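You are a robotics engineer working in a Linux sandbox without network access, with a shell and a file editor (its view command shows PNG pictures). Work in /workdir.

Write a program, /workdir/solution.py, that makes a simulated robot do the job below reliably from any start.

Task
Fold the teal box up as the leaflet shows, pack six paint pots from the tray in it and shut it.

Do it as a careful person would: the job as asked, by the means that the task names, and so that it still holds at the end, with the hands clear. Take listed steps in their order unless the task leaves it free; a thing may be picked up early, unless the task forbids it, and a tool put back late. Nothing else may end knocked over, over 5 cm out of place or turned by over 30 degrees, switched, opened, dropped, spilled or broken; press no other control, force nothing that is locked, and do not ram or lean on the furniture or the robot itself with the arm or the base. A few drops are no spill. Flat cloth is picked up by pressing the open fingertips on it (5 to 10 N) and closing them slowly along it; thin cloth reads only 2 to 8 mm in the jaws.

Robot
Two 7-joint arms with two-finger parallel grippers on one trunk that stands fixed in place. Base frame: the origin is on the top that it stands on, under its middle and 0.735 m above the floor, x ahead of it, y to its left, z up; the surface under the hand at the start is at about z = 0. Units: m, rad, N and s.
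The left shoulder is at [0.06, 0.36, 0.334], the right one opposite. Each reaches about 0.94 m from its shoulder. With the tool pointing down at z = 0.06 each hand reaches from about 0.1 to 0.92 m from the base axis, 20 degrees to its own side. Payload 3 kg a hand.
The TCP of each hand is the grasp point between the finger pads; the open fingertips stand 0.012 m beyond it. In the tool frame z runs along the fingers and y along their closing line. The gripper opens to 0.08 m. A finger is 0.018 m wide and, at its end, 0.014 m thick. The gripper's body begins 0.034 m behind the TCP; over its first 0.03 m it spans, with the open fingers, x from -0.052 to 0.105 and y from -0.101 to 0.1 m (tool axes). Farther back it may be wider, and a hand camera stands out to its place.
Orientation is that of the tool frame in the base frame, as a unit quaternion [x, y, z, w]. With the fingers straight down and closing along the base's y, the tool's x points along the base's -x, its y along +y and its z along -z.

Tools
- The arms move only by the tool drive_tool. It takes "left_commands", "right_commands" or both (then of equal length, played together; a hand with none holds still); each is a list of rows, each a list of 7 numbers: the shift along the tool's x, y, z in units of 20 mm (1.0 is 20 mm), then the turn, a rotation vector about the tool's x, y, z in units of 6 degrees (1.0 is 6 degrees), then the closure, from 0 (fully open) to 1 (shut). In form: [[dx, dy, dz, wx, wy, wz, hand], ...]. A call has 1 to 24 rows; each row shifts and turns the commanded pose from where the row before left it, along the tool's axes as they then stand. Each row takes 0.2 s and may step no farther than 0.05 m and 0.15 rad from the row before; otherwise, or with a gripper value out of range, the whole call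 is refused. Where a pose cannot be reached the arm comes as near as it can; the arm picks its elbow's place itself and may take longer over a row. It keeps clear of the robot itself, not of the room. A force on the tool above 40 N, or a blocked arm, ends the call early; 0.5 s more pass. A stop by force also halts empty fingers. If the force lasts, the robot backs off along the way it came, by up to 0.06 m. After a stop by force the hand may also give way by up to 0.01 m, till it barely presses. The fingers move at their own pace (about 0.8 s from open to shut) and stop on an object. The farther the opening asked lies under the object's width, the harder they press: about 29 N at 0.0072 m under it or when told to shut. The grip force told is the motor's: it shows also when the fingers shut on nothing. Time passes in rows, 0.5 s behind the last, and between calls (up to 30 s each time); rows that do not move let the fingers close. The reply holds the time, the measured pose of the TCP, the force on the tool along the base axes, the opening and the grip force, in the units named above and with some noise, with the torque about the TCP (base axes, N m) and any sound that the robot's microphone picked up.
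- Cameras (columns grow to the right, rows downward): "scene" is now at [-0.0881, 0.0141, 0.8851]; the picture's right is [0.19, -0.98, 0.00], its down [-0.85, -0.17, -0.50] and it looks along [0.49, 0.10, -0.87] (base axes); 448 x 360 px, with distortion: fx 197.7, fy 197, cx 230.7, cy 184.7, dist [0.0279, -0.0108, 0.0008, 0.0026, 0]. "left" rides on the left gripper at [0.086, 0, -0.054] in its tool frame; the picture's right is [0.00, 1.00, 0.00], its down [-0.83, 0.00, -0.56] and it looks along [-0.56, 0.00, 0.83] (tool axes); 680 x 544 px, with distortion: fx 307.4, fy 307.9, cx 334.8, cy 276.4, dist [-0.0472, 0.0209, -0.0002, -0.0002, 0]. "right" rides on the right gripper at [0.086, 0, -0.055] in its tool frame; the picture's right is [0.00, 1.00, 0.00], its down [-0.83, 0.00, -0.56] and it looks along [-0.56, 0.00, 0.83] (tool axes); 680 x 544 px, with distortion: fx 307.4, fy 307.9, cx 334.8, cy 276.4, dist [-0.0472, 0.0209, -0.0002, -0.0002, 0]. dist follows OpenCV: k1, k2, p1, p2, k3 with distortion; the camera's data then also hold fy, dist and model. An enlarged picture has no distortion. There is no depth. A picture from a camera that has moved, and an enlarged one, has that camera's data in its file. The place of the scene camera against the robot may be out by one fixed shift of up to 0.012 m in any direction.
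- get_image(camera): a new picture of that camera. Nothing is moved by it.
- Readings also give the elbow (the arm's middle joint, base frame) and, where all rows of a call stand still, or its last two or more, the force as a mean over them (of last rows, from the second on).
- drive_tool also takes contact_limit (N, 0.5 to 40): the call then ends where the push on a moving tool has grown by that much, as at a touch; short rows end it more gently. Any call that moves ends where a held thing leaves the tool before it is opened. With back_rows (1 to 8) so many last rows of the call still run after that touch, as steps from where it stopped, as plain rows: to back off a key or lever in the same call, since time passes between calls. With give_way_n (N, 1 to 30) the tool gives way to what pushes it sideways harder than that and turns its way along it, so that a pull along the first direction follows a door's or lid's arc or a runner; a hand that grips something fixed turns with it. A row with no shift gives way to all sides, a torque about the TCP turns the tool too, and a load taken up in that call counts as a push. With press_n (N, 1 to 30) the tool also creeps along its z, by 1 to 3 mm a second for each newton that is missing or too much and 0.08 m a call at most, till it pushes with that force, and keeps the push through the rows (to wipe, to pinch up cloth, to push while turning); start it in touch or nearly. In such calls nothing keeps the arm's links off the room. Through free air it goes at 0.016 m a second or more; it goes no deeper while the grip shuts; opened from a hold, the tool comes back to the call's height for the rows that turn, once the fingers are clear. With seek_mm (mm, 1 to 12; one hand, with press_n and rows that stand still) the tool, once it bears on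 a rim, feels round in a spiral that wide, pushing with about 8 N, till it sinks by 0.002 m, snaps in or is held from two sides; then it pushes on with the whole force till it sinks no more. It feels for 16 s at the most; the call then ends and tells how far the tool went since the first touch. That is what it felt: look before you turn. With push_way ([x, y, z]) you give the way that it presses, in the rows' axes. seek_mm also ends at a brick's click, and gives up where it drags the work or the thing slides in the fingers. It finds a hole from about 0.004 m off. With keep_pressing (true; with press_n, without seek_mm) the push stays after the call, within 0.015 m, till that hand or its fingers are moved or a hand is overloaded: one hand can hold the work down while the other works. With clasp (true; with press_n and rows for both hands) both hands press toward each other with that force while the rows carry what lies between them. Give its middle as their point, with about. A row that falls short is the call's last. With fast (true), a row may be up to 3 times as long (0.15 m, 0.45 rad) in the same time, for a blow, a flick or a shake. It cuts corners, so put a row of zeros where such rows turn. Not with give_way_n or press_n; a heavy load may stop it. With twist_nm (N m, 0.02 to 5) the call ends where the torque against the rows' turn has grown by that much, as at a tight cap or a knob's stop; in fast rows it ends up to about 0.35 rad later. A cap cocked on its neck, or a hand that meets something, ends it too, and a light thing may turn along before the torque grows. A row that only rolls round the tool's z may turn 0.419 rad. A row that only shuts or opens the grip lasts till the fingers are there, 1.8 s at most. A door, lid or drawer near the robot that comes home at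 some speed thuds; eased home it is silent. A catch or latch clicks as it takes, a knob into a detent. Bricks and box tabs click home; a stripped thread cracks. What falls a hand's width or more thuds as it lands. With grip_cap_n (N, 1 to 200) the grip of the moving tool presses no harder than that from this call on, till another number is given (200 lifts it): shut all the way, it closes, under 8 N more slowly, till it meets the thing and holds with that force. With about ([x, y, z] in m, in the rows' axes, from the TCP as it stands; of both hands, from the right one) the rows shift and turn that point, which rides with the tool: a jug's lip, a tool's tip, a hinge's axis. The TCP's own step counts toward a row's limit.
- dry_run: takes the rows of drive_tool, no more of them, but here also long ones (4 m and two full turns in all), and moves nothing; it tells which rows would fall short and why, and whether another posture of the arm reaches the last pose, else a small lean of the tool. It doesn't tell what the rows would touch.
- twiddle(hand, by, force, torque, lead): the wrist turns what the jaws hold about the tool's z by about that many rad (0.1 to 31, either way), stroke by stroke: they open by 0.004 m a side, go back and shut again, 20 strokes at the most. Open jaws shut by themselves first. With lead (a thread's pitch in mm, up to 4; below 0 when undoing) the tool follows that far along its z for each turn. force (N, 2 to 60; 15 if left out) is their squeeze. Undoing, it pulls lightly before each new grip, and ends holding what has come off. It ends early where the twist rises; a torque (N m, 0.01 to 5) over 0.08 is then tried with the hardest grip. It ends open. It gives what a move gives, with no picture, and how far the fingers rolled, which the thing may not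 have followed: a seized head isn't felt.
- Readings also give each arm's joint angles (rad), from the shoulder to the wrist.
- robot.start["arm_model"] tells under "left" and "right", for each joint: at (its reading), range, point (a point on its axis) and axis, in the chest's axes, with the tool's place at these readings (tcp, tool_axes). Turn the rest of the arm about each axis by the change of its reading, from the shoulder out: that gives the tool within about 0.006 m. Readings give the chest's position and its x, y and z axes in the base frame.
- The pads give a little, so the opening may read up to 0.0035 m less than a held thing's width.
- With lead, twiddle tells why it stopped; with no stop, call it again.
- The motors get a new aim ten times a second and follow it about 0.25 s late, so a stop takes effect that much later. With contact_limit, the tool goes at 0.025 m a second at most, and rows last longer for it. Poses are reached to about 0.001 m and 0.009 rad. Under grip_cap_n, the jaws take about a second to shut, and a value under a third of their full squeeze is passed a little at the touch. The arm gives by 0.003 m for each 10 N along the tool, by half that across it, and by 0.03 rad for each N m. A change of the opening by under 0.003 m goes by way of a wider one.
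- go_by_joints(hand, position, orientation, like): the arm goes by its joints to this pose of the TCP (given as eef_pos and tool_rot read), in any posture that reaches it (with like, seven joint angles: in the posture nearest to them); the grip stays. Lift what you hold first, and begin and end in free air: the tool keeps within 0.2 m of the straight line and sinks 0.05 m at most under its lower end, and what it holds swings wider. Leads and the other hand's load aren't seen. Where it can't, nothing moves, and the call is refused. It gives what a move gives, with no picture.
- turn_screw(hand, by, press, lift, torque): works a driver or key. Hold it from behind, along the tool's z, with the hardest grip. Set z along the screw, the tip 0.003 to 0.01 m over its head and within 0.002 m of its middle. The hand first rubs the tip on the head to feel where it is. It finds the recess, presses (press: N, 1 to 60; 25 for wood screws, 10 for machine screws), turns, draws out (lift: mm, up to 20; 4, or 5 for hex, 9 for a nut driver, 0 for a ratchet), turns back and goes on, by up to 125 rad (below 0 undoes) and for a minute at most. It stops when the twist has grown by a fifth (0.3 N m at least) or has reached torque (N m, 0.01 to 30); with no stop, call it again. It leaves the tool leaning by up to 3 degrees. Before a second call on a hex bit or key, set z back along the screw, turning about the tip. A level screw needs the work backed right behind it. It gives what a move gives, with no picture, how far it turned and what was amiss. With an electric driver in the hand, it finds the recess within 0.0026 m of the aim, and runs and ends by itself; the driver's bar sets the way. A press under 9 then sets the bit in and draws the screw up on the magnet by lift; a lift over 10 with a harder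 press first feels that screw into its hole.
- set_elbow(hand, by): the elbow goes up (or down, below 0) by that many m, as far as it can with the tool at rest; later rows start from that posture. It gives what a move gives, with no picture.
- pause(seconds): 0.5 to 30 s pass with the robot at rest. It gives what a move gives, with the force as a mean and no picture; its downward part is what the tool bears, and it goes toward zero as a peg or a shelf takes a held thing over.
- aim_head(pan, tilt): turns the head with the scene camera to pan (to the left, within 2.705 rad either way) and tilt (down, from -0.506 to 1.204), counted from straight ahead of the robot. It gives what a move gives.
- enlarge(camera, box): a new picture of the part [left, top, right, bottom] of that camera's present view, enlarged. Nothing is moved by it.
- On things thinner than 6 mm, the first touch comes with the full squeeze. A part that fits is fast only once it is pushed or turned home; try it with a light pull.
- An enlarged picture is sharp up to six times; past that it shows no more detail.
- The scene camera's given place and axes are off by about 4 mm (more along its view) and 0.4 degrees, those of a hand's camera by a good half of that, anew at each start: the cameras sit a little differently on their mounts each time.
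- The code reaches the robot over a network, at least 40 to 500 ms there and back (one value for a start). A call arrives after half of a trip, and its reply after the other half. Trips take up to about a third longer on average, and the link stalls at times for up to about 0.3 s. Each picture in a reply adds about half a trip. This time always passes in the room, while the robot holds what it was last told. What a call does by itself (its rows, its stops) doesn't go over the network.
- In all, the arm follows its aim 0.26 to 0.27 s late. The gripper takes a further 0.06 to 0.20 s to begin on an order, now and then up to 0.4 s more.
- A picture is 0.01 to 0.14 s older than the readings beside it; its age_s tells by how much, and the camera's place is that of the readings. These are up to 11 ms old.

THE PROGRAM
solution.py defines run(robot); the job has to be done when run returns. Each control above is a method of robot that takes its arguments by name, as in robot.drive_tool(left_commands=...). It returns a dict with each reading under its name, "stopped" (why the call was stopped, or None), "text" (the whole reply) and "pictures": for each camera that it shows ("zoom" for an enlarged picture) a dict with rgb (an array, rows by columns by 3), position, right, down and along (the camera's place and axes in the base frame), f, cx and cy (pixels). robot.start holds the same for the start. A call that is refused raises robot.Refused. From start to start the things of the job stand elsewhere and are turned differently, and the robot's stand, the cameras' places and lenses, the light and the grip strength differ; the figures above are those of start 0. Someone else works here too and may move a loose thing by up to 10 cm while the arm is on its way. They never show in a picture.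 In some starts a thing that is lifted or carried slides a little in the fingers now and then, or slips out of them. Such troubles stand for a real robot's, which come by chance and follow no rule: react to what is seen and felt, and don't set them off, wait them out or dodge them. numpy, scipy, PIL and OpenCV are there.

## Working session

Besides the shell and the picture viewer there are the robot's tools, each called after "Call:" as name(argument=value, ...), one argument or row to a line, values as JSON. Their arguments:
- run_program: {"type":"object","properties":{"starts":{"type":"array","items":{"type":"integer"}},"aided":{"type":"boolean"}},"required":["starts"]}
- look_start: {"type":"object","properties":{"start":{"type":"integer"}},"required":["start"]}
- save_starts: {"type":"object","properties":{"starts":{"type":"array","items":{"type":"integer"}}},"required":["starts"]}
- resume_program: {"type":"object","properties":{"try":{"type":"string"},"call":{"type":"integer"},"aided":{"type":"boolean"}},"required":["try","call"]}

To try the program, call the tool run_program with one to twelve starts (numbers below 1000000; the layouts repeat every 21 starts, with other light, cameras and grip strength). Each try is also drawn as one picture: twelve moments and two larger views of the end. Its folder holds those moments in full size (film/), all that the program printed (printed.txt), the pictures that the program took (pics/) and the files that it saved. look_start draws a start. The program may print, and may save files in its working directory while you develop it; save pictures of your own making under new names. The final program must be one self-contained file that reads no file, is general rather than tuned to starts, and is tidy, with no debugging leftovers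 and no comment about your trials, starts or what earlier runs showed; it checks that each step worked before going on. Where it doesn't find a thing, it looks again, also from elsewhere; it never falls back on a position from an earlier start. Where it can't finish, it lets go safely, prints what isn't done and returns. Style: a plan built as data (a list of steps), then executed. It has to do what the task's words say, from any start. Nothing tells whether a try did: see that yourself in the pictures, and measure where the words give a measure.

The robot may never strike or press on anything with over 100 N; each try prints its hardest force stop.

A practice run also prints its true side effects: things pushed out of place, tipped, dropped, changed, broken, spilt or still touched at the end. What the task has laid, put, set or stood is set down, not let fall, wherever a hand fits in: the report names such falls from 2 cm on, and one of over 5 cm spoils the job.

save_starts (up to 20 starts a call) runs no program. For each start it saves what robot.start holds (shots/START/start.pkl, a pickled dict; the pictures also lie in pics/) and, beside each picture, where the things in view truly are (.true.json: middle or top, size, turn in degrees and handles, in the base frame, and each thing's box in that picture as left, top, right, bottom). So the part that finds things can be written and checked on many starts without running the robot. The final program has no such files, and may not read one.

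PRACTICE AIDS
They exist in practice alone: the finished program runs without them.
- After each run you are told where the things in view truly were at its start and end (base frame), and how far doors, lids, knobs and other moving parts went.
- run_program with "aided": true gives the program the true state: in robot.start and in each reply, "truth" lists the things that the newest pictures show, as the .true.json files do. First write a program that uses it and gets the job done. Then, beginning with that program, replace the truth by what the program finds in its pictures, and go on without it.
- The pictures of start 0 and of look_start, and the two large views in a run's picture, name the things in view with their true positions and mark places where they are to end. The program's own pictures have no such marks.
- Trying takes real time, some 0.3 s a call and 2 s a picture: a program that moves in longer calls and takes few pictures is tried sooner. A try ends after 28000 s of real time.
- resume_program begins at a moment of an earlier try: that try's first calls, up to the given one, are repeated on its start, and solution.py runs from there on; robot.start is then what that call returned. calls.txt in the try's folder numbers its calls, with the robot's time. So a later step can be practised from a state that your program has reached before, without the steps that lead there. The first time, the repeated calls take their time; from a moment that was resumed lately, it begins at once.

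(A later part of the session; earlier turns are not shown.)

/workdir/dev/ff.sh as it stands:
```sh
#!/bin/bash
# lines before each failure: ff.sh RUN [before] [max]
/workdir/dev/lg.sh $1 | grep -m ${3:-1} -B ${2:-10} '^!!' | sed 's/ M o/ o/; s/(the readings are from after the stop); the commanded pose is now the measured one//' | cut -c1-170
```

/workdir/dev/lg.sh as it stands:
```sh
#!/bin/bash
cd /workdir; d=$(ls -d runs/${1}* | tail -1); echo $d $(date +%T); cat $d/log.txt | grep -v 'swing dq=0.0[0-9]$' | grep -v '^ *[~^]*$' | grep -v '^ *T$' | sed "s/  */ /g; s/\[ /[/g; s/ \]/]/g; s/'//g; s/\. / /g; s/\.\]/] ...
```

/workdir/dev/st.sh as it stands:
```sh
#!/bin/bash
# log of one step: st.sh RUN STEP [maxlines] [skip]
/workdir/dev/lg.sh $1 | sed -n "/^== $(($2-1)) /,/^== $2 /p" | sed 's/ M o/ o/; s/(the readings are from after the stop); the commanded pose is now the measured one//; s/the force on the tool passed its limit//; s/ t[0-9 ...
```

```bash
cd /workdir && cat src/50_rig.py src/60_planner.py; sed -n 110,200p src/30_box.py
```

```text
# ---------------------------------------------------------------- driving the robot

class Rig:
    """Turns tool poses into the robot's rows, and keeps track of what each hand was last told."""

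    def __init__(self, robot):
        self.robot, self.now, self.heard = robot, robot.start, ""
        self.aim = {hand: self.pose(hand) for hand in HANDS}
        self.gap = {hand: min(self.opening(hand), WIDE_OPEN) for hand in HANDS}

    def pose(self, hand):
        return np.array(self.now[hand + "_eef_pos"]), Rotation.from_quat(self.now[hand + "_tool_rot"]).as_matrix()

    def joints(self, hand):
        return np.array(self.now[hand + "_joint angles"])

    def force(self, hand):
        return np.array(self.now.get(hand + "_mean force", self.now[hand + "_force"]))

    def opening(self, hand):
        return self.now[hand + "_opening"] / MM

    def squeezes(self, hand):
        return self.opening(hand) > max(self.gap[hand], 0.5) + 1 and self.now[hand + "_grip_force"] > 5

    def take(self, reply, may_stop=False):
        self.now = reply
        self.heard += str(reply.get("heard", ""))
        if reply["stopped"]:
            self.aim = {hand: self.pose(hand) for hand in HANDS}
            if not may_stop:
                raise Failed(reply["stopped"])

    def row(self, hand, shift=(0, 0, 0), rotation=(0, 0, 0)):
        closure = np.clip(1 - self.gap[hand] / WIDE_OPEN, 0, 1)
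        return [float(v) for v in (*np.divide(shift, 0.02), *np.degrees(rotation) / 6, closure)]

    def send(self, hand, rows, may_stop=False, **options):
        for i in range(0, len(rows), 24):
            self.take(self.robot.drive_tool(**{hand + "_commands": rows[i:i + 24]}, **options),
                      may_stop or "contact_limit" in options)
            if self.now["stopped"]:
                return
        if "press_n" in options:
            self.aim[hand] = self.pose(hand)
        self.check_aim(hand)

    def drive(self, hand, ways, rest=0, **options):
        rows = []
        for way in ways:
            p, R = self.aim[hand]
            self.aim[hand], self.gap[hand] = (way.p, way.R), way.gap
            rotation = Rotation.from_matrix(R.T @ way.R).as_rotvec()
            n = int(np.ceil(max(length(way.p - p) / (0.2 * way.speed), length(rotation) / 0.12, 0.5)))
            rows += [self.row(hand, (way.p - p) / n @ R @ Rotation.from_rotvec(rotation * i / n).as_matrix(), rotation / n)
                     for i in range(n)]
        try:
            self.send(hand, rows + [self.row(hand)] * rest, **options)
        except Failed as stop:
            if not (self.gap[hand] and "left the tool" in str(stop)):       # card may slide out of jaws that are ajar
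                raise
            passed = np.argmin([length(way.p - self.aim[hand][0]) for way in ways])
            self.drive(hand, ways[passed + 1:] or ways[-1:], rest, **options)

    def reaches(self, plans):
        """Whether the robot agrees that each hand gets through its ways, one hand after the other."""
        rows = {hand + "_commands": [] for hand in plans}
        for hand, ways in plans.items():
            for (p, R, *_), way in zip([self.aim[hand]] + ways, ways):
                step = (way.p - p) @ R, Rotation.from_matrix(R.T @ way.R).as_rotvec()
                for each in plans:
                    rows[each + "_commands"].append(self.row(each, *step) if each == hand else self.row(each))
        misses = re.findall(r"short by ([\d.]+) m and ([\d.]+) rad", self.robot.dry_run(**rows)["text"])
        return all(float(metres) < 0.002 and float(radians) < 0.04 for metres, radians in misses)

    def shift(self, hand, by, speed=0.12, **options):
        p, R = self.aim[hand]
        self.drive(hand, [Way(p + by, R, self.gap[hand], speed, None)], **options)

    def lift(self, hand, to):
        """Go straight up to a height from a pose in which the arm may be bent by its own push."""
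        p, R = self.aim[hand]
        count = int(np.ceil((to - p[2]) / 0.024))
        if count > 0:
            self.take(self.robot.drive_tool(**{hand + "_commands": [self.row(hand, (to - p[2]) / count * UP @ R)] * count}))
            self.aim[hand] = self.pose(hand)

    def grip(self, hand, gap, **options):
        self.gap[hand] = gap
        self.send(hand, [self.row(hand)], **options)

    def downward(self, hand):
        return [float(v) for v in -UP @ self.aim[hand][1]]

    def press(self, hand, newtons):
        for may_stop in (True, True, False):
            self.send(hand, [self.row(hand)] * 3, may_stop, press_n=newtons, push_way=self.downward(hand), keep_pressing=True)
            if not self.now["stopped"]:
                return

    def bear(self, hand, gaps, newtons, shift=np.zeros(3), count=12):
        """Keep a hard push on while the jaws go from one gap to another and the tool shifts. A stop only ends this one push."""
        options = {"press_n": newtons, "keep_pressing": True} if newtons else {}
        rows = []
        for self.gap[hand] in np.linspace(*gaps, count):
            rows.append(self.row(hand, shift @ self.aim[hand][1] / count))
        self.take(self.robot.drive_tool(**{hand + "_commands": rows}, **options), may_stop=True)
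        self.aim[hand] = self.pose(hand)

    def swing(self, hand, arm, q):
        """Go to a posture by the joints; False if the robot will not."""
        (p,), (R,) = arm.tool_pose(q[None])
        try:
            self.take(self.robot.go_by_joints(hand=hand, position=p.tolist(), like=q.tolist(),
                                              orientation=Rotation.from_matrix(R).as_quat().tolist()))
        except self.robot.Refused:
            return False
        self.aim[hand] = p, R
        self.check_aim(hand)
        return True

    def check_aim(self, hand):
        if length(self.pose(hand)[0] - self.aim[hand][0]) > 0.014:
            self.aim[hand] = self.pose(hand)
            raise Failed(f"the {hand} hand fell short of its aim")


# ---------------------------------------------------------------- choosing postures and routes

PARKED = {"left": (0.36, 0.50, 0.31), "right": (0.36, -0.48, 0.31)}
WRIST_FROM_BASE = 0.25                          # the robot keeps a wrist so far from its own base,
PALM_FROM_BASE = 0.153, 0.153, 0.153, 0.126     # and the palm's three balls and the camera so far from the other one
WORKBENCH = (0.16, -0.02, -110), (0.44, 0.34, 30)       # the range of places at which the box is worked on
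FOLDED_ELBOW = 2.83                             # it does not go by its joints to a posture with the elbow bent more

# Lists of ways in the box's frame, from free air to free air, and whether the fingers may touch raised card on them.
Path = namedtuple("Path", "legs cost touches", defaults=(True,))
Option = namedtuple("Option", "cost hand path q")       # q: the joints at each way that names its folds


def key_ways(path):
    return [way for leg in path.legs for way in leg if way.folds]


def penalty(room, least, plenty):
    return np.where(room >= least, (np.maximum(plenty - room, 0) / (plenty - least)) ** 2, np.inf)


def blocks_room(p, R, blocks, points):
    """How far the blocks of a tool keep from points on the middle of a card, for each of several tool poses."""
    if not len(points):
        return np.ones(len(p))
    local = ((points - p[:, None]) @ R / MM).astype(np.float32)
    room = np.min([block_distance(local, low, high).min(1) for low, high in blocks.astype(np.float32)], axis=0)
    return (room - CARD / 2) * MM


def hand_room(p, R, gap, points):
    """How far the hand and its fingers keep from some points, for each of several tool poses and gaps."""
    room = blocks_room(p, R, HAND_BLOCKS, points)
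    for width in np.unique(gap):
        alike = (gap == width) & (room > 0)
        room[alike] = np.minimum(room[alike], blocks_room(p[alike], R[alike], finger_blocks(width), points))
    return room


def poses(box, ways):
    p, R, gap = (np.array(column) for column in list(zip(*ways))[:3])
    return box.world(p), box.axes @ R, gap


def rated(paths, cost_of):
    """The paths whose ways are all possible, with the cost of the worst way added to each."""
    worst = np.zeros(len(paths))
    for ways in zip(*map(key_ways, paths)):
        alive = np.flatnonzero(np.isfinite(worst))
        if len(alive):
            worst[alive] = np.maximum(worst[alive], cost_of([ways[i] for i in alive]))
    return [path._replace(cost=path.cost + cost) for path, cost in zip(paths, worst) if cost < np.inf]


def clear_of_card(box, paths):
    """The paths on which the hand does not run into the box itself, wherever that lies."""
    def cost_of(ways):
        p, R, gap = poses(box, ways)
        points = np.concatenate([box.folded(folds).raised_points() for folds in ways[0].folds])
        return penalty(blocks_room(p, R, HAND_BLOCKS, points) if paths[0].touches else hand_room(p, R, gap, points), 0.0005, 0.008)

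    return rated(paths, cost_of)


def unlike(options, tried):
    return [option for option in options if option.hand != tried.hand or length(option.q[0] - tried.q[0]) > 0.3]


class Planner:
    def __init__(self, arms, room, rng):
        self.arms, self.room, self.rng = arms, room, rng
        self.shunned = []               # options that went wrong, so that a new try goes another way
        self.radius = arms["left"].radius
        link = arms["left"].link
        self.inner, self.moving, self.outer = link < 3, link > 1, link > 4
        self.wrist, self.palm = np.argmin(length(arms["left"].centre - arms["left"].points[4])), np.argmax(link == 6) + (1, 2, 3, 6)
        self.apart = np.add.outer(self.radius, self.radius)
        self.parked = {}
        for hand in HANDS:
            q = arms[hand].postures(np.array([PARKED[hand]]), pointing_down(90)[None])[0]
            self.parked[hand] = q[np.argmin(abs(q[:, [0, 2, 4]]).sum(1))]

    def between(self, a, b):
        """Least gap between each set of balls in a and each set in b."""
        gaps = spatial.distance.cdist(a.reshape(-1, 3), b.reshape(-1, 3)).reshape(*a.shape[:2], *b.shape[:2])
        return (gaps - self.apart[:, None]).min((1, 3))

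    def berth(self, option, other):
        """How far an arm keeps, all along its path, from the other one in a given posture."""
        return self.between(self.arms[option.hand].balls(option.q), self.arms[OTHER[option.hand]].balls(other[None])).min()

    def hiders(self, joints, gaps, camera):
        """Balls, each as centre and radius, around all of the robot that can stand in a camera's way."""
        balls = [(0, 0, 0.04, 0.055), (0.045, 0, 0.09, 0.035), (-0.05, 0, 0.09, 0.035)]
        for hand, arm in self.arms.items():
            (p,), (R,) = arm.tool_pose(joints[hand][None])
            balls += [(*arm.points[0][:2], z, 0.075) for z in (0.04, 0.12, 0.2)]
            balls += [(*p + R @ (0, side * (gaps[hand] / 2 + y), z) * MM, radius * MM)
                      for side in (-1, 1) for y, z, radius in FINGER_BALLS]
            if hand == camera:
                balls += [(*p + R @ (0, y, -55) * MM, 0.029) for y in range(-100, 101, 20)]
            else:
                balls += list(np.column_stack([arm.balls(joints[hand][None])[0], np.maximum(1.1 * arm.radius, 0.058 * (arm.link == 4))]))
        return np.array(balls)

    def arm_rooms(self, hand, q):
        """How far the arm keeps from the room, from itself and from what the robot forbids."""
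        balls = self.arms[hand].balls(q)
        room = (self.room.distance(balls[:, self.moving]) - self.radius[self.moving]).min(1)
        own = length(balls[:, self.outer, None] - balls[:, None, self.inner]) - self.radius[self.inner]
        wrist = length((balls[:, self.wrist] - self.arms[hand].points[0])[:, :2]) - WRIST_FROM_BASE
        palm = (length((balls[:, self.palm] - self.arms[OTHER[hand]].points[0])[..., :2]) - PALM_FROM_BASE).min(1)
        return [room, (own.min(2) - self.radius[self.outer]).min(1), wrist, palm]

    def strain(self, hand, q):
        arm = self.arms[hand]
        cost = penalty(arm.slack(q), 0.04, 0.3) + penalty(q[:, 3], 0.75, 1.2) + 0.08 * abs(q[:, 4]) + 0.03 * abs(q[:, 2])
        cost += penalty(length(np.sin(q[:, [1, 5]])), 0.12, 0.25)       # shoulder and wrist both straight
        good = np.isfinite(cost)
        cost[good] += penalty(np.min(self.arm_rooms(hand, q[good]), axis=0), 0.008, 0.045)
        return cost

    def room_cost(self, box, ways, pots):
        """How near the hand comes to the things around in each of several poses, whichever arm takes it there."""
        p, R, gap = poses(box, ways)
        body, tips = (p[:, None] + blocks * MM @ inverse(R) for blocks in (corners(HAND_BLOCKS), finger_corners(gap)))
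        rooms = [self.room.tray_distance(body), self.room.tray_distance(tips), self.room.distance(tips) - 0.003,
                 body[..., 2] - CARD * MM, np.maximum(TABLE_LEFT - tips[..., 1], tips[..., 2] - 0.01)]
        return penalty(np.minimum(np.hstack(rooms).min(1), hand_room(p, R, gap, pots)), 0.0005, 0.008)

    def options(self, box, paths, hands=HANDS, spare=None):
        """The paths that a hand can follow, each in its best postures, cheapest first."""
        pots, keep = self.room.pot_points(spare), max(2, 300 // (len(paths) + 1))
        paths = rated(paths, lambda ways: self.room_cost(box, ways, pots))
        if not paths:
            return []
        P, R = (np.array([[way[k] for way in key_ways(path)] for path in paths]) for k in (0, 1))
        P, R, found = box.world(P), box.axes @ R, []
        for hand in hands:
            q, index = self.arms[hand].postures(P[:, 0], R[:, 0])
            cost = np.where(q[:, 3] < FOLDED_ELBOW, self.strain(hand, q), np.inf)
            order = np.lexsort((cost, index))
            rank = np.arange(len(order)) - np.searchsorted(index[order], index[order])
            order = order[(rank < keep) & np.isfinite(cost[order])]
            Q, index, cost = [q[order]], index[order], cost[order]
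            for t in range(1, P.shape[1]):
                Q.append(self.arms[hand].follow(np.where(np.isfinite(cost)[:, None], Q[-1], np.nan), P[index, t], R[index, t]))
                cost = np.maximum(cost, self.strain(hand, Q[-1]))
            cost += 0.2 * np.ptp(np.array(Q)[..., 4], axis=0)
            for option in self.shunned:
                cost += (option.hand == hand) * np.maximum(1.5 - 2 * length(Q[0] - option.q[0]), 0)
            found += [Option(c + paths[i].cost, hand, paths[i], q) for c, i, q in zip(cost, index, np.stack(Q, 1)) if c < np.inf]
        return sorted(found, key=lambda option: option.cost)

    def choices(self, box, works, holds=(), hands=HANDS, spare=None):
        """Ways to do a move, best first: its cost, the holding hand's option if there is one, the working hand's."""
        return self.choices_at(box, clear_of_card(box, works), clear_of_card(box, holds) if holds else None, hands, spare)

    def easiest_place(self, box, works, holds=()):
        """The place near the box's own at which a move is easiest, if there is any."""
        works, holds = clear_of_card(box, works), clear_of_card(box, holds)[:200] if holds else None
        works = [works[i] for i in self.rng.permutation(len(works))[:50]]
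        boxes = [box.moved(place) for place in self.rng.uniform(*WORKBENCH, (5000, 3))]
        points, least, best = box.local(box.points())[::3], np.inf, None
        for there in sorted(boxes, key=box.gone):
            effort = 4 * box.gone(there)
            if effort > least - 0.7:
                break
            if self.room.card_distance(there.world(points)).min() > 0.012:
                cost = effort + next(self.choices_at(there, works, holds), [np.inf])[0]
                least, best = (cost, there.place) if cost < least else (least, best)
        return best

    def choices_at(self, box, works, holds, hands=HANDS, spare=None):
        works = self.options(box, works, hands, spare)
        if holds is not None and works:
            holds = self.options(box, holds, {OTHER[work.hand] for work in works})
            for least in (0.012, 0.016, 0.022, 0.03):
                cost, hold, work = self.pair(works, holds, least)
                if cost < np.inf:
                    yield cost, hold, work
                    works, holds = unlike(works, work), unlike(holds, hold)
        else:
            works = [work._replace(cost=work.cost + penalty(self.berth(work, self.parked[OTHER[work.hand]]), 0.008, 0.045))
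                     for work in works[:500]]
            works = sorted((work for work in works if work.cost < np.inf), key=lambda work: work.cost)
            for _ in range(6):
                if works:
                    yield works[0].cost, works[0]
                    works = unlike(works, works[0])

    def pair(self, works, holds, least):
        """The cheapest working and holding option whose arms keep so far apart."""
        bound, found = np.inf, (None, None)
        for hand in HANDS:
            theirs = [option for option in holds if option.hand != hand][:900]
            if not theirs:
                continue
            balls = self.arms[OTHER[hand]].balls(np.array([option.q[-1] for option in theirs]))
            for work in [option for option in works if option.hand == hand][:120]:
                cost, crowding = work.cost + np.array([option.cost for option in theirs]), np.zeros(len(theirs))
                for pose in self.arms[hand].balls(work.q)[::-1]:
                    alive = cost + crowding < bound
                    if alive.any():
                        crowding[alive] = np.maximum(crowding[alive], penalty(self.between(pose[None], balls[alive])[0], least, 0.045))
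                best = np.argmin(cost + crowding)
                if cost[best] + crowding[best] < bound:
                    bound, found = cost[best] + crowding[best], (theirs[best], work)
        return bound, *found

    def route(self, hand, start, goal, other, points, gap, direct):
        """Postures that lead from start to goal by straight joint moves, or None. other: the other arm's joints."""
        arm, other = self.arms[hand], self.arms[OTHER[hand]].balls(other[None])
        blocks = np.concatenate([HAND_BLOCKS, finger_blocks(gap), [[(-20, -20, 0), (20, 20, 30)]]])

        def rooms(q):
            p, R = arm.tool_pose(q)
            balls, body = arm.balls(q), p[:, None] + corners(blocks) * MM @ inverse(R)
            leaflet = np.minimum((self.room.leaflet_distance(balls) - self.radius).min(1), self.room.leaflet_distance(body).min(1))
            return np.column_stack([self.between(balls, other)[:, 0], leaflet - 0.015, body[..., 2].min(1) - 0.03,
                                    blocks_room(p, R, blocks, points), *self.arm_rooms(hand, q)])

        ends = rooms(np.array([start, goal]))
        least = np.minimum(ends.min(0) - 0.003, 0.022)
        if ends[1, 0] < 0.005:
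            return None

        def clear(a, b):
            q = np.linspace(a, b, 3 + int(length(b - a) / 0.07))
            p = arm.tool_pose(q)[0]
            return (length(p - np.linspace(p[0], p[-1], len(p))).max() < 0.17 and p[:, 2].min() > p[[0, -1], 2].min() - 0.035
                    and (rooms(q) > least).all())

        if direct and clear(start, goal):
            return [goal]
        p, R = arm.tool_pose(np.array([start, goal]))
        rng = self.rng
        end = rng.integers(2, size=80)
        lifted = arm.follow(np.array([start, goal])[end], p[end] + rng.uniform((-0.1, -0.15, 0), (0.1, 0.15, 0.2), (80, 3)), R[end])
        between = start + rng.uniform(0, 1, (400, 1)) * (goal - start) + rng.normal(0, 0.4, (400, 7))
        nodes = np.vstack([lifted, between])
        nodes = nodes[(arm.slack(nodes) > 0.08) & (nodes[:, 3] < FOLDED_ELBOW)]
        nodes = nodes[(rooms(nodes) > np.maximum(least, 0.01)).all(1) & (arm.tool_pose(nodes)[1][:, 2, 2] < -0.6)]
        nodes = np.vstack([start, goal, nodes[:150]])
        cost = spatial.distance.cdist(nodes, nodes) + 0.5
        cost[0, 1], checked = np.inf, set()
        for _ in range(300):
            before = csgraph.dijkstra(cost, indices=0, return_predecessors=True)[1]
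            if before[1] < 0:
                break
            chain = [1]
            while chain[0]:
                chain.insert(0, before[chain[0]])
            for edge in zip(chain, chain[1:]):
                if edge not in checked and not clear(*nodes[list(edge)]):
                    cost[edge] = np.inf
                    break
                checked.add(edge)
            else:
                return list(nodes[chain[1:]])
        return None

    def holds(self, pot):
        return (abs(self.local(pot)[:2]) < INSIDE).all()

    def raised_points(self):
        points = self.points()
        return points[points[:, 2] > 2 * CARD * MM]


def post_distance(points, x, y, radius, top):
    return np.maximum(np.hypot(points[..., 0] - x, points[..., 1] - y) - radius, points[..., 2] - top)


def in_frame(points, place):
    return (points - (place[0], place[1], 0)) @ turn(UP, place[2])


class Room:
    """All that is to be kept clear of besides the box. Places are (x, y, yaw)."""

    def __init__(self, shoulders):
        self.shoulders = shoulders
        self.leaflet = None             # middle of its lower edge, its x along that edge and its y to its back
        self.tray = None
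        self.pots = []                  # middles of their lids

    def robot_distance(self, points):
        parts = [post_distance(points, -0.015, 0, 0.03, 2), post_distance(points, 0, 0, 0.052, 0.08),
                 block_distance(points, (-0.09, -0.032, 0.06), (0.075, 0.032, 0.105))]
        for x, y, z in self.shoulders:
            parts += [post_distance(points, x, y, 0.072, z - 0.1),
                      block_distance(points, (x - 0.155, y - 0.095, -1), (x - 0.02, y + 0.095, 0.09))]
        return np.min(parts, axis=0)

    def leaflet_distance(self, points):
        if self.leaflet is None:
            return block_distance(points, (0.3, -2, -1), (2, 2, LEAFLET_SIZE[2]))
        p = in_frame(points, self.leaflet)
        width, depth, height = LEAFLET_SIZE
        return np.maximum(block_distance(p, (-width / 2, 0, -1), (width / 2, depth, height)),
                          p @ unit((0, -height, LEAFLET_SLANT)))

    def tray_distance(self, points):
        return block_distance(in_frame(points, self.tray), -TRAY_SIZE * (0.5, 0.5, 100), TRAY_SIZE * (0.5, 0.5, 1))

    def bounds_distance(self, points):
        """The arms keep off the far wall, under its shelf and over whatever lies beyond the right arm."""
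        return np.min([0.74 - points[..., 0], block_distance(points, (0.46, -2, 0.69), (2, 2, 2)),
                       block_distance(points, (0.14, -2, -1), (2, -0.33, 0.05))], axis=0)

    def distance(self, points):
        return np.min([self.robot_distance(points), self.leaflet_distance(points), self.bounds_distance(points)], axis=0)

    def card_distance(self, points, passing=False):
        """Flat card can pass under the robot's feet, though it cannot be worked on there."""
        robot = np.where(passing & (points[..., 2] < 2 * CARD * MM), 1, self.robot_distance(points))
        return np.min([robot, self.leaflet_distance(points), self.bounds_distance(points), self.tray_distance(points)], axis=0)

    def settle(self, box):
        """The nearest place at which the box has room around it."""
        def faults(change):
            crowding = np.maximum(0.035 - self.card_distance(box.moved(box.place + change / PLACE_SCALE).points()[::3]), 0)
            return np.append(change, 2 * length(crowding))

        return box.place + optimize.least_squares(faults, np.zeros(3), x_scale=0.01, max_nfev=25).x / PLACE_SCALE

    def slide(self, box, goal, count=12):
        """Places by which the box gets to a goal on the table, on a short way that keeps off the things around."""
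        points = box.local(box.points())[::3] * MM

        def places(inner):
            return np.vstack([box.place, inner.reshape(-1, 3) / PLACE_SCALE, goal])

        def faults(inner):
            all_places = places(inner)
            cloud = points @ inverse(turn(UP, all_places[:, 2])) + (all_places * (1, 1, 0))[:, None]
            crowding = length(np.maximum(0.014 - self.card_distance(cloud, passing=True), 0))
            return np.append(np.diff(all_places * PLACE_SCALE, axis=0), 2 * crowding)

        straight = np.linspace(box.place, goal, count + 1)[1:-1] * PLACE_SCALE
        return places(optimize.least_squares(faults, straight.ravel(), x_scale=0.01, max_nfev=25).x)

    def handy_spot(self, near, spare):
        """The free place for a pot on the tray that is nearest to a point."""
        grid = np.array(list(itertools.product(np.linspace(-0.07, 0.07, 15), (-0.035, 0, 0.035), [0])))
        spots = grid @ turn(UP, self.tray[2]).T + (*self.tray[:2], LID_HEIGHT)
        return min(spots, key=lambda spot: length(spot - near) + sum(length(spot - pot) < 0.06 for pot in self.pots if pot is not spare))

    def pot_points(self, spare=None):
        rim = heading(np.arange(0, 360, 24)) * (POT_RADIUS - CARD / 2) * MM - CARD / 2 * MM * UP
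        return np.concatenate([np.zeros((0, 3))] + [pot + rim for pot in self.pots if pot is not spare])
```

```bash
cd /workdir && dev/lg.sh 091_start44 | sed -n '/^899 /,$p' | grep -v 'pots\|swing' | sed 's/ M o/ o/; s/(the readings are from after the stop); the commanded pose is now the measured one//; s/the force on the tool passed its limit//; s/ t[0-9]* / /' | cut -c1-130 | head -64; sed -n 130,271p src/40_vision.py
```

```text
899 r [-88.5 -65.6 158.2] F [-0.1 -0.3 0.1] o0.0 h0
 V908 a0.90 n275 d0.9 [311 166 -3] e[1 0.5 0.1] WT=89(+9) IW=93(-7) BW=36 LID=35 LLW=89 RBE=90 
 opt r c0.90 p[-91 -70] cam-123 lean[-18 -35] gap0
 opt l c0.84 p[42 115] cam-6 lean[10 35] gap80
917 l [42.5 154.7 272.9] F [0.3 0 -0.2] o79.3 h0
 V921 a0.86 n570 d0.4 [309 166 -4] e[-0.3 0.3 -0.2] WT=88(+9) IW=93(-7) 
922 r [-91.4 -69 72.1] F [0.2 -0.9 0.4] o0.0 h0
923 r [-91.5 -68.8 69.2] F [0.9 0.7 8.6] o0.0 h-0
924 l [43.2 -14.1 173.2] F [2.8 3.2 5.7] o79.9 h12
925 l [43.5 -37.6 154.5] F [0.7 1.2 1.8] o79.6 h-1 stopped in row 5 (left hand):  at 53 N 
!! Trying to shut the lid: stopped in row 5 (left hand):  at 53 N 
926 l [46.9 -31.4 304.3] F [-0.5 0.1 -0.3] o79.5 h0
927 r [-93.2 -71 159.8] F [-1 0.3 0.1] o0.0 h0
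 V935 a0.90 n243 d1.0 [321 129 -20] e[2.2 1.8 0.1] WT=88(+9) IW=93(-7) BW=30(-7) LID=54(+9) LBE=96(+3) RLW=86 RBE=94(+4) 
 opt r c1.17 p[-90 -70] cam54 lean[-16 -43] gap0
 opt l c1.24 p[24 77] cam-11 lean[20 29] gap80
 V946 a0.92 n414 d0.7 [319 129 -20] e[0.4 -0.1 0.4] WT=89(+9) IW=93(-7) BW=36 LID=46 LBE=93 
947 r [-89.4 -69.1 72.6] F [0.6 -0.3 0.4] o0.0 h0
948 r [-89.3 -68.8 69.6] F [0.3 -0.7 6.8] o0.0 h-0
949 l [31.9 -15.3 182.6] F [1 1.4 5.4] o79.4 h3 stopped in row 23 (left hand):  at 47 N 
!! Trying to shut the lid: stopped in row 23 (left hand):  at 47 N 
950 l [30.5 -13.5 290.8] F [0.2 -0.6 1] o79.5 h2
951 r [-88.5 -70.2 160.5] F [0.7 -0.2 0.1] o0.0 h0
 V959 a0.76 n239 d1.1 [310 99 -28] e[1.9 1.7 -0] WT=89(+9) IW=93(-7) BW=9(-28) LID=82(+36) FLAP=25(-33) RLW=90(+3) 
 opt l c1.65 p[-81 -78] cam-178 lean[-37 -1] gap0
 opt r c0.51 p[42 55] cam-5 lean[10 26] gap80
967 l [-80.6 -78.1 127.5] F [0 0.2 -0.1] o0.2 h-0
968 r [41.9 95.7 273.9] F [-0.1 -0 0] o79.6 h-0
 V972 a0.65 n403 d0.6 [308 98 -28] e[0.5 0.2 0.3] WT=88(+9) IW=93(-7) BW=8(-29) LID=82(+36) FLAP=26(-32) 
973 l [-80.7 -77.6 71.5] F [0.4 0.1 0.1] o0.2 h-1
974 l [-81.1 -77.4 69.1] F [0.3 1.4 9.7] o0.2 h0
975 r [42.3 -58.8 126.2] F [0.1 0 2.6] o79.6 h11
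976 r [41.2 -63.6 116.8] F [-0 -0.1 1.6] o79.6 h12
977 r [42.5 -47.3 111.8] F [-0.3 0.5 2.4] o64.0 h11
978 r [42.6 -48.6 107] F [0.1 0 1] o64.0 h12
979 r [42.6 -47.1 103.6] F [-0.6 -0.4 1.2] o58.2 h11
980 r [42.2 -47 101.5] F [-0.1 0.5 -0.3] o51.3 h11
981 r [42.4 -43.4 101.4] F [-0.7 -0 0.1] o42.2 h11
982 r [42.3 -40.9 100.5] F [-0.2 0.6 0.3] o33.2 h12
983 r [42.2 -44.5 91.7] F [0.4 -0.3 0] o33.2 h11
984 r [42.3 -47.7 84] F [0.2 0.1 0.2] o33.2 h11
985 l [-82.5 -77.5 77.8] F [0.4 0.2 -0.4] o0.2 h-0
986 l [-106.8 -77.8 108.3] F [0.2 -0.1 -0.2] o0.2 h1
987 r [42.8 -60.6 68.4] F [0.2 1.5 -0.2] o56.2 h0
988 r [42.9 -60.2 128.4] F [0.2 -0.2 -0.1] o56.2 h1
 V991 a0.66 n252 d0.6 [307 98 -28] e[-0.4 -0.1 0.1] WT=88(+9) IW=93(-7) BW=101(+64) LID=79(+33) FLAP=90(-5) 
!! Trying to shut the lid: the lid stands at only 79 degrees
992 l [-106.5 -78.8 157.6] F [-0.7 0.5 0.1] o0.2 h-0
993 r [41.9 -61.4 289.8] F [0.3 -0.1 0.8] o56.2 h0
995 REFUSED go_by_joints it found no way there; nothing moved
 V1002 a0.87 n231 d1.1 [309 99 -28] e[1 1.1 0.1] WT=88(+9) IW=93(-7) BW=25 LID=44(+4) FLAP=52(-5) 
 opt r c1.41 p[89 -67] cam-43 lean[23 -33] gap0
 opt l c1.73 p[-38 122] cam174 lean[10 36] gap80
1009 r [88.9 -66.3 129.1] F [0.1 0.1 -0.1] o0.0 h-0
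1010 l [-37.8 162 270.9] F [-0.1 0.1 0] o79.7 h0
 V1014 a0.83 n587 d0.4 [308 99 -28] e[0.3 1 0.2] WT=88(+9) IW=93(-7) LID=41 FLAP=56 
1015 r [88.9 -66.8 72.5] F [-0 0.7 -1.1] o0.0 h1
1016 r [89.1 -66 69.6] F [-0.2 -0 7.5] o0.0 h0
1017 l [-36.6 -13 178.3] F [0.4 2.5 13.2] o79.6 h13
1018 l [-37.4 -64.3 116.9] F [-0.1 0.7 2.7] o79.7 h10
1019 l [-37.4 -46.6 112.8] F [0.7 0.6 2.7] o63.8 h11
1020 l [-37.6 -49.4 108.1] F [-0.6 -0.3 1.8] o63.8 h11
1021 l [-37.3 -47.5 106.2] F [0.2 0 1.8] o57.6 h11
1022 l [-37.8 -46.7 103] F [-1 0.5 1.2] o50.5 h14
        planes.append([plane for plane, _ in rows])
        teal.append([painted for _, painted in rows])
    edges = np.array(edges)
    return np.array(planes), np.array(teal), edges[:, 0].astype(int), edges[:, 1:4], edges[:, 4:]


SLAB_PLANES, SLAB_TEAL, EDGE_PANEL, EDGE_POINTS, EDGE_DIRECTIONS = slabs()


def hangs_on(name, fold):
    return name is not None and (name == fold or hangs_on(PANELS[name].parent, fold))


MOVED_BY = np.array([[hangs_on(name, fold) for fold in FOLDS] for name in PANELS])

# Points of the box at which teal should end in a view, their panels and pixels, the ways out of the teal and how far off it ends.
Edges = namedtuple("Edges", "points panels pixels normals misses")


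class Sighting:
    """A state of the box, compared with the borders of the teal in some views."""

    def __init__(self, box, views, reach=4):
        self.box, self.views = box, views
        R, t = (np.array(column) for column in zip(*box.frames().values()))
        self.R, self.t = box.axes @ R, box.world(t)
        self.edges = [self.match(view, reach) for view in views]
        self.panels = np.concatenate([edges.panels for edges in self.edges])
        self.met = np.exp(-(np.concatenate([edges.misses for edges in self.edges]) / 3) ** 2)
        self.score, self.agreement = np.sum(self.met - 0.35), self.met.sum() / (len(self.met) + 10)

    def cast(self, view, pixels):
        """Which panel each pixel should show, or -1, and whether it should be teal."""
        normals = SLAB_PLANES[..., :3] @ inverse(self.R)
        ahead = SLAB_PLANES[..., 3] * MM + apply(normals, self.t - view.position)
        slope = normals.astype(np.float32) @ view.rays(pixels).T.astype(np.float32) + np.float32(1e-9)
        depth = ahead[..., None].astype(np.float32) / slope
        entries = np.where(slope < 0, depth, 0)
        entry = entries.max(1)
        entry[entry >= np.where(slope < 0, np.inf, depth).min(1)] = np.inf
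        panel, each = entry.argmin(0), np.arange(len(pixels))
        hit = np.isfinite(entry[panel, each])
        return np.where(hit, panel, -1), hit & SLAB_TEAL[panel, entries[panel, :, each].argmax(1)]

    def match(self, view, reach):
        points = apply(self.R[EDGE_PANEL], EDGE_POINTS * MM) + self.t[EDGE_PANEL]
        pixels = view.pixels(points)
        normals = unit(view.pixels(points + apply(self.R[EDGE_PANEL], EDGE_DIRECTIONS * MM)) - pixels + 1e-9) @ [[0, 1], [-1, 0]]
        seen = np.flatnonzero(view.shows(points))
        (panel, teal), (other_panel, other_teal) = (self.cast(view, pixels[seen] + side * normals[seen]) for side in (-0.4, 0.4))
        normals[seen[other_teal]] *= -1
        seen = seen[(teal != other_teal) & ((panel == EDGE_PANEL[seen]) | (other_panel == EDGE_PANEL[seen]))]
        seen = seen[self.cast(view, pixels[seen] - 3 * normals[seen])[1] & ~self.cast(view, pixels[seen] + 1.5 * normals[seen])[1]]
        steps = np.arange(-reach - 2, reach + 2.1, 0.5)
        lines = pixels[:, None] + steps[:, None] * normals[:, None]
        greener, inside, clear = (sample(image, lines)[seen] for image in (view.greener, view.teal, view.clear))
        drop = greener[:, 1:-5] - greener[:, 5:-1]
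        before, peak, after = drop[:, :-2], drop[:, 1:-1], drop[:, 2:]
        ends = ((peak >= before) & (peak > after) & (peak > 0.25 * greener[:, :-8]) & (inside[:, :-8] > 0.5)
                & (inside[:, 7:-1] < 0.8) & (clear[:, 4:-4] > 0.99))
        misses = np.where(ends, steps[4:-4] + (after - before) / (4 * np.maximum(2 * peak - before - after, 1e-6)), 1000)
        misses = misses[np.arange(len(seen)), abs(misses).argmin(1)]
        return Edges(points[seen], EDGE_PANEL[seen], pixels[seen], normals[seen], misses)

    def equations(self, tolerance):
        """The weighted misses, and how they change with the box's place, its folds and the cameras' mounts."""
        hinges = apply(self.R[1:], np.array([PANELS[name].hinge for name in FOLDS]) * MM) + self.t[1:]
        axes = apply(self.R[1:], np.cross([PANELS[name].out for name in FOLDS], UP))
        blocks = []
        for view, (points, panels, pixels, normals, misses) in zip(self.views, self.edges):
            local = (points - view.position) @ view.axes
            slope = np.column_stack([view.f * normals, np.sum((view.centre - pixels) * normals, 1)]) / local[:, 2:]
            pull = slope @ view.axes.T
            yaw = np.cross(points - self.box.origin, pull)[:, 2]
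            folds = np.sum(np.cross(points[:, None] - hinges, pull[:, None]) * axes, 2) * MOVED_BY[panels]
            mounts = np.zeros((len(points), 6 * len(CAMERAS)))
            mounts[:, 6 * view.camera:6 * view.camera + 6] = -np.hstack([slope, np.cross(local, slope)])
            weight = np.maximum(1 - (misses / tolerance) ** 2, 0) / EDGE_DOUBT
            blocks.append(weight[:, None] * np.column_stack([pull[:, :2], np.radians(yaw), np.radians(folds), mounts, misses]))
        table = np.vstack(blocks)
        return table[:, :-1], table[:, -1]


class Fit(namedtuple("Fit", "sighting doubt fold_doubts mounts knowledge")):
    """A sighting at its best, how uncertain its place and its folds are, and what is known of the mounts with it."""

    def sure(self, folds=()):
        return self.sighting.agreement > 0.62 and self.doubt < 0.002 and all(self.fold_doubts[name] < 3 for name in folds)


class Eyes:
    """Finds things in views, and learns from the box how each camera really sits on its mount."""

    def __init__(self, rng):
        self.rng = rng
        self.mounts, self.knowledge = np.zeros((len(CAMERAS), 6)), np.diag(MOUNT_DOUBT.ravel() ** -2)

    def fit(self, box, views, changed, reaches=(14, 10, 7, 5, 3, 3)):
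        folds = np.array([box.folds[name] for name in FOLDS])
        prior = np.concatenate([box.place, folds * (folds > 2), self.mounts.ravel()])
        doubt = np.array([0.02, 0.02, 5, *np.where(np.isin(FOLDS, changed), 12, np.where(folds > 2, 4, 0.1))])
        known, state, own = linalg.block_diag(np.diag(doubt ** -2), self.knowledge), prior, len(doubt)
        for reach in (*reaches, None):
            box = Box(*state[:3], zip(FOLDS, state[3:]))
            for view in views:
                view.correct(state[own:].reshape(-1, 6))
            if reach:
                J, misses = Sighting(box, views, reach).equations(reach)
                covariance = np.linalg.inv(J.T @ J + known)
                state = state + covariance @ (J.T @ misses + known @ (prior - state))
        doubt = np.sqrt(np.diag(np.linalg.inv((J.T @ J + known)[:own, :own])))
        return Fit(Sighting(box, views), length(doubt[:3] * PLACE_SCALE), dict(zip(FOLDS, doubt[3:])),
                   state[own:].reshape(-1, 6), np.linalg.inv(covariance[own:, own:]))

    def find_box(self, box, views, spread, changed=()):
        """The best fit within a spread of places around the box. A fold that changed, or that fits badly, is tried at all angles."""
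        def better(old, new):
            return new if new.sighting.score > old.sighting.score and new.sighting.met.sum() > old.sighting.met.sum() + 3 else old

        fit = self.fit(box, views, changed)
        if fit.sighting.agreement < 0.75:
            layers = [(view, cv2.GaussianBlur((view.teal - 0.5) * view.clear, (0, 0), 2)) for view in views]
            points = box.local(box.points())[::7] * MM
            for twist in range(20 - spread[2], spread[2], 40):
                place = best_place(layers, points, np.ones(len(points)), box.place + twist * UP, (*spread[:2], 20), self.rng)
                fit = better(fit, self.fit(box.moved(place), views, changed))
        for index, name in enumerate(FOLDS, 1):
            found = fit.sighting
            met = found.met[found.panels == index]
            if met.sum() < 0.5 * len(met) + (5 if name in changed else -3):
                boxes = [found.box.folded({name: angle}) for angle in range(0, 121, 4)]
                fit = better(fit, self.fit(max(boxes, key=lambda box: Sighting(box, views).score), views, changed, (7, 5, 3, 3)))
        return fit

    def find_plate(self, name, view, middle, spread):
        """The place of the leaflet or the tray, and which share of its outline is seen there and at the spread's middle."""
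        layers = [(view, view.pale())]
        place = best_place(layers, *PLATES[name], middle, spread, self.rng)
        return place, *gathered(layers, *PLATES[name], np.array([place, middle]))

    def learn(self, fit):
        self.mounts, self.knowledge = fit.mounts, fit.knowledge
```

```bash
cd /workdir && grep -n "def fingertip" -A8 src/20_arm.py; for s in 42 44 60 70; do dev/st.sh 091_start$s 15 16 | grep -v ' V[0-9]* a.*WT=[0-9(+)]* $' ; done; dev/ff.sh 091_start61 7 2 | tail -8
```

```text
32:def fingertip(R, way, gap=0, side=None):
33-    """The point of the fingertips (or of one side's) that lies farthest along a direction, from the TCP."""
34-    points = np.array([(sx * x, sy * (gap / 2 + y), z) for x, z in ((6.5, TIP), (9, TIP - 2.5)) for sx in (-1, 1)
35-                       for y in (0, FINGER_THICKNESS) for sy in ((side,) if side else (-1, 1))]) @ R.T
36-    reach = points @ way
37-    return points[reach > reach.max() - 0.1].mean(0)
38-
39-
40-def angle_about(axis, u, v):
== 14 fold up the right wing call 447 real 1164 cpu 67
 opt r c0.20 p[105 148] cam88 lean[-17 1] gap80
 opt l c1.26 p[-142 226] cam90 lean[-0 15] gap0
454 r [105.2 147.5 115.8] F [-0 0.1 0] o80.0 h0
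 V458 a0.83 n292 d0.7 [174 135 -42] e[-0.3 0.8 0.1] WT=88(+9) IW=92(-7) 
459 r [105.4 148 33.4] F [-0.2 -0.6 -0.2] o80.0 h0
460 r [104.8 149.6 27] F [1.6 -4.1 12.5] o78.1 h-0
461 l [-142.6 226.4 18.2] F [0.3 0.9 2.3] o0.2 h24
462 l [-142.7 226.5 18.2] F [-0.1 -0.1 -0.2] o0.2 h24
463 l [-142.7 226.3 19.3] F [0 -0.2 0.2] o0.2 h24
464 l [-142.7 226.3 18.3] F [-0 0 -0] o0.2 h24
465 l [-142.7 226.3 18.3] F [-0.1 0.3 0.2] o0.2 h24
466 l [-142.8 226.3 19.5] F [0.1 0.1 0.3] o0.2 h23
467 l [-142.5 226.3 18.6] F [-0.1 0 0.1] o0.2 h24
468 l [-129.2 226.2 16.5] F [-5.8 -0.1 5.4] o0.2 h23
469 l [-128 224.5 97.3] F [-0.5 -1 0.1] o0.2 h24
== 14 fold up the right wing call 451 real 2225 cpu 488
 opt r c0.37 p[90 199] cam-55 lean[-2 -23] gap80
 opt l c1.47 p[-142 196] cam90 lean[-0 15] gap0
455 r [90.7 199.1 114.8] F [0 0 -0.1] o80.0 h0
 V459 a0.85 n285 d0.7 [166 177 -51] e[0.3 1 0.2] 
460 r [90.5 198.3 32.4] F [0.1 0 0.3] o80.0 h-0
461 r [90.4 198.8 26.4] F [2.4 -3.1 12] o79.1 h-0
462 l [-143 196.2 17.8] F [0.3 0.2 -0.1] o0.0 h25
463 l [-142.8 196.2 16.1] F [-0.1 0.1 -0.3] o0.0 h25
464 l [-142.5 197.1 15.3] F [-0.2 0.3 0.1] o0.0 h25
465 l [-132.6 196.8 15.6] F [-19.3 3.3 4.9] o0.0 h25
466 l [-129.7 196.2 98.3] F [-0.3 -0.2 -0.3] o0.0 h25
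467 r [91.2 195.7 101.1] F [-0.6 -0.6 -0.2] o80.0 h0
 V470 a0.86 n275 d0.7 [167 176 -51] e[0.2 0.9 0.2] LLW=0 
!! Trying to fold up the left wing: the left lid wing stands at only 0 degrees
471 l [-132.1 194.8 119.2] F [-0.7 0.9 1.3] o0.0 h-0 left hand out of reach, approached as far as the arm can: row 2 (row 2: joint 5, 6 at its end (1 
== 14 fold up the right wing call 481 real 1247 cpu 73
 opt r c0.36 p[98 202] cam125 lean[3 -22] gap80
 opt l c1.19 p[-142 196] cam90 lean[-0 15] gap0
486 r [97.9 202.4 111.2] F [-0.1 -0.1 -0] o79.8 h-0
487 l [-142.3 196.3 97.2] F [0 0.2 -0.2] o0.0 h-0
 V491 a0.85 n276 d0.6 [227 102 -42] e[0.4 0.6 0.2] 
492 r [97 201.2 29.9] F [-0.1 0.3 -0.1] o79.8 h0
493 r [97.1 201.8 23.6] F [1.3 -3.7 12] o79.5 h-0
494 l [-143 196.4 18.1] F [-0.6 1.2 -0.4] o0.0 h25
495 l [-142.9 196.1 16] F [0 0.2 -0.2] o0.0 h24
496 l [-142.4 196.8 14.9] F [0 -0.3 -0.1] o0.0 h24
497 l [-131.7 196.8 15.1] F [-16.2 3.1 1] o0.0 h25
498 l [-129.5 195.4 97.4] F [0.3 -0.1 0.6] o0.0 h24
499 r [96.1 200.5 97.9] F [-0.4 -1 -0.2] o80.2 h-0
 V502 a0.86 n271 d0.7 [227 101 -41] e[0.2 0.7 0.2] LLW=6 
!! Trying to fold up the left wing: the left lid wing stands at only 6 degrees
== 14 fold up the right wing call 499 real 1748 cpu 330
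 opt r c0.24 p[88 196] cam-61 lean[-4 -19] gap80
 opt l c1.36 p[-142 211] cam90 lean[-0 15] gap0
505 r [88.2 195.8 113] F [0.1 -0.2 0] o80.0 h-0
 V509 a0.80 n291 d0.7 [217 109 -43] e[-0.2 0.8 0.2] WT=88(+8) IW=92(-6) 
510 r [88.4 195.9 30.9] F [-0.8 -0.8 0.5] o80.0 h-0
511 r [88.3 196.5 25.2] F [1.8 -4.4 12.2] o79.4 h-0
512 l [-142.3 212.3 19.4] F [0.3 -0.1 0.2] o0.1 h24
513 l [-142.7 211.8 15.6] F [-0.3 -0.1 0.1] o0.1 h23
514 l [-142.9 211.6 14.4] F [-0.2 -0.1 -0.4] o0.1 h23
515 l [-142.9 211.6 14.4] F [-0.1 0.1 -0] o0.1 h23
516 l [-143 211.4 15.4] F [0.1 0.1 0.1] o0.1 h25
517 l [-143 211.3 14.5] F [-0.3 -0 0.1] o0.1 h25
518 l [-143 211.3 14.5] F [0.1 -0.2 -0.2] o0.1 h25
519 l [-142.9 211.5 15.8] F [0 0.1 0] o0.1 h24
520 l [-132.5 211.3 15.6] F [-15.1 3.7 0.7] o0.1 h25
513 t774 l [-142.7 229.1 14] F [-0.1 -0.1 0] o0.0 h26
514 t775 l [-141.8 230.1 12.6] F [-0 -0.1 -0.4] o0.0 h26
515 t777 l [-141.8 230.1 12.6] F [-0.1 0.3 -0] o0.0 h26
516 t778 l [-142.5 229.1 13.6] F [-0.2 -0.2 0] o0.0 h26
517 t780 l [-142.5 229.1 13.6] F [0.1 0 0.1] o0.0 h26
518 t781 l [-142.5 229.1 12.9] F [0.1 0.1 0.2] o0.0 h25
519 t782 l [-139.7 229.6 12.5] F [0.1 -0 -0.3] o5.1 h4 stopped in row 3 (left hand): the force on the tool passed its limit at 40 N 
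!! Trying to fold up the left wing: stopped in row 3 (left hand): the force on the tool passed its limit at 40 N 
```

```bash
cd /workdir && cat dev/pries.py; python3 dev/pries.py 091 | cut -c1-140 | grep -i "wing\|LW" | head -50
```

```text
import re,glob,sys,numpy as np
rows=[]
for d in sorted(glob.glob('/workdir/runs/%s_*/log.txt'%sys.argv[1])):
    L=[re.sub(r'\s+',' ',l).replace('[ ','[').replace(' ]',']').strip() for l in open(d)]
    for i,l in enumerate(L):
        m=re.match(r'opt (\w) c\S+ p\[(\S+) (\S+)\] cam(\S+) lean\[(\S+) (\S+)\] gap0',l)
        if not m: continue
        h=m[1]; seq=[]; res=None
        for k in L[i+1:i+40]:
            if k.startswith(('opt','==','!!')): break
            q=re.match(r'(\d+) t\d+ %s \[(.*?)\] F \[(.*?)\]'%h,k)
            if q: seq.append((np.array(q[2].split(),float),np.array(q[3].split(),float),q[1]))
            if k.startswith('V') and len(seq)>3 and res is None: res=k
        if len(seq)<4 or not res or seq[-3][0][2]>17 or seq[-4][0][2]>21: continue
        x,y=float(m[2]),float(m[3]); name='IW' if y<-190 else 'FLAP' if y>320 else ('L' if x<0 else 'R')+('LW' if y>150 else 'S'); ax=1 if name in('IW','FLAP') else 0
        a=re.search(r' %s=(-?\d+)'%name,res); e=re.search(r' e\[(.*?)\]',res); e=float(e[1].split()[ax])*np.sign((x,y)[ax]) if e else 0
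        lean=np.hypot(float(m[5]),float(m[6])); z0=12.3+(0 if lean<5 else 1.25 if lean<20 else 1.6)
        low,b=seq[-3],seq[-2]
        rows.append((name,int(a[1]) if a else -9,d.split('start')[1].split('/')[0],h,round(lean),e,low[0][2],low[1][2],b[0][2],abs(b[0][ax]-low[0][ax]),abs(b[1][ax]),b[1][2]))
import collections
for l in (0,15,28):
    X=[r for r in rows if abs(r[4]-l)<6]; A=np.array([r[5:] for r in X])
    if not X: continue
    print('lean',l,len(X),'z',np.percentile(A[:,1],[0,25,50,75,100]).round(1),'touch z',sorted(A[A[:,2]>1.5,1].tolist()),'bite z',np.percentile(A[:,3],[0,25,50,75,100]).round(1),'F',np.percentile(A[:,5],[0,25,50,75,100]).round(0))
for n in sorted({r[0] for r in rows}): print(n,sorted(r[1] for r in rows if r[0]==n))
for r in rows:
    if r[1]<(12 if r[0]=='IW' else 17): print(*r[:5],'e%.1f z%.1f fz%.1f > z%.1f in%.1f F%.0f/%.0f'%r[5:])
LLW [0, 5, 6, 6, 11, 12, 13, 20, 20, 21, 22, 23, 23, 25, 25, 26, 28, 28, 29]
RLW [11, 16, 19, 21, 21, 21, 21, 22, 22, 22, 22, 23, 28]
LLW 6 42 l 15 e-0.3 z14.5 fz0.2 > z16.7 in10.1 F15/-0
LLW 0 44 l 15 e-0.2 z15.3 fz0.1 > z15.6 in9.9 F19/5
RLW 11 47 r 27 e0.8 z16.0 fz-0.2 > z16.3 in7.9 F8/1
LLW 12 47 l 15 e-0.4 z15.2 fz0.1 > z15.4 in9.8 F15/1
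RLW 16 59 r 15 e0.7 z15.1 fz0.0 > z15.5 in8.5 F12/1
LLW 5 59 l 15 e-0.6 z15.4 fz-0.1 > z15.7 in10.2 F14/1
LLW 6 60 l 15 e-0.2 z14.9 fz-0.1 > z15.1 in10.7 F16/1
LLW 13 63 l 15 e0.3 z14.7 fz0.2 > z14.9 in10.1 F17/1
LLW 11 70 l 15 e0.2 z15.8 fz0.0 > z15.6 in10.4 F15/1
```

```bash
cd /workdir && python3 dev/pries.py 091 | cut -c1-170 | head -9;  python3 dev/pries.py 089 | cut -c1-170 | head -22
```

```text
lean 0 33 z [12.8 13.  13.2 13.3 13.8] touch z [] bite z [12.3 12.6 13.  13.5 13.9] F [ 8. 13. 16. 17. 21.]
lean 15 44 z [14.5 14.8 15.  15.2 15.8] touch z [] bite z [14.4 15.1 15.4 15.6 17.1] F [ 7. 10. 11. 15. 19.]
lean 28 5 z [15.5 15.6 15.8 16.  16. ] touch z [] bite z [15.4 15.5 15.7 15.8 16.3] F [ 8.  8. 11. 11. 15.]
FLAP [23, 23, 23, 24, 24, 24, 24, 24, 25, 25, 25, 25]
IW [4, 4, 15, 15, 16, 16, 16, 17, 18, 18, 18, 19, 20, 20]
LLW [0, 5, 6, 6, 11, 12, 13, 20, 20, 21, 22, 23, 23, 25, 25, 26, 28, 28, 29]
LS [22, 22, 22, 23, 23, 23, 23, 23, 23, 24, 24, 24]
RLW [11, 16, 19, 21, 21, 21, 21, 22, 22, 22, 22, 23, 28]
RS [22, 22, 22, 22, 23, 23, 23, 23, 23, 24, 24, 24]
lean 0 24 z [12.5 12.9 12.9 13.3 13.9] touch z [] bite z [12.4 12.7 13.  13.4 15.4] F [10. 14. 16. 17. 19.]
lean 15 38 z [14.1 14.2 14.4 14.6 15.4] touch z [14.1, 14.2, 15.4] bite z [14.2 14.4 15.  15.3 97.9] F [ 0.  9. 11. 12. 18.]
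lean 28 11 z [14.8 15.  15.1 15.2 15.3] touch z [14.8, 15.0, 15.1, 15.2, 15.2, 15.3] bite z [15.  15.1 15.3 15.8 16.7] F [ 8. 10. 13. 14. 22.]
FLAP [23, 23, 23, 23, 24, 24, 24, 24, 25, 25, 25]
IW [13, 14, 15, 16, 16, 16, 16, 17, 17, 18, 19, 19, 20, 22]
LLW [9, 21, 21, 22, 22, 22, 23, 23, 23, 24, 24, 28]
LS [22, 22, 22, 22, 23, 23, 23, 23, 23, 23, 24, 24]
RLW [-3, 19, 19, 20, 20, 20, 21, 22, 23, 23, 23, 25]
RS [22, 22, 22, 22, 22, 22, 23, 23, 23, 24, 24, 24]
LLW 9 42 l 15 e0.3 z14.4 fz0.3 > z15.0 in10.5 F18/2
RLW -3 52 r 15 e0.1 z15.4 fz5.1 > z97.9 in6.0 F0/-0
```

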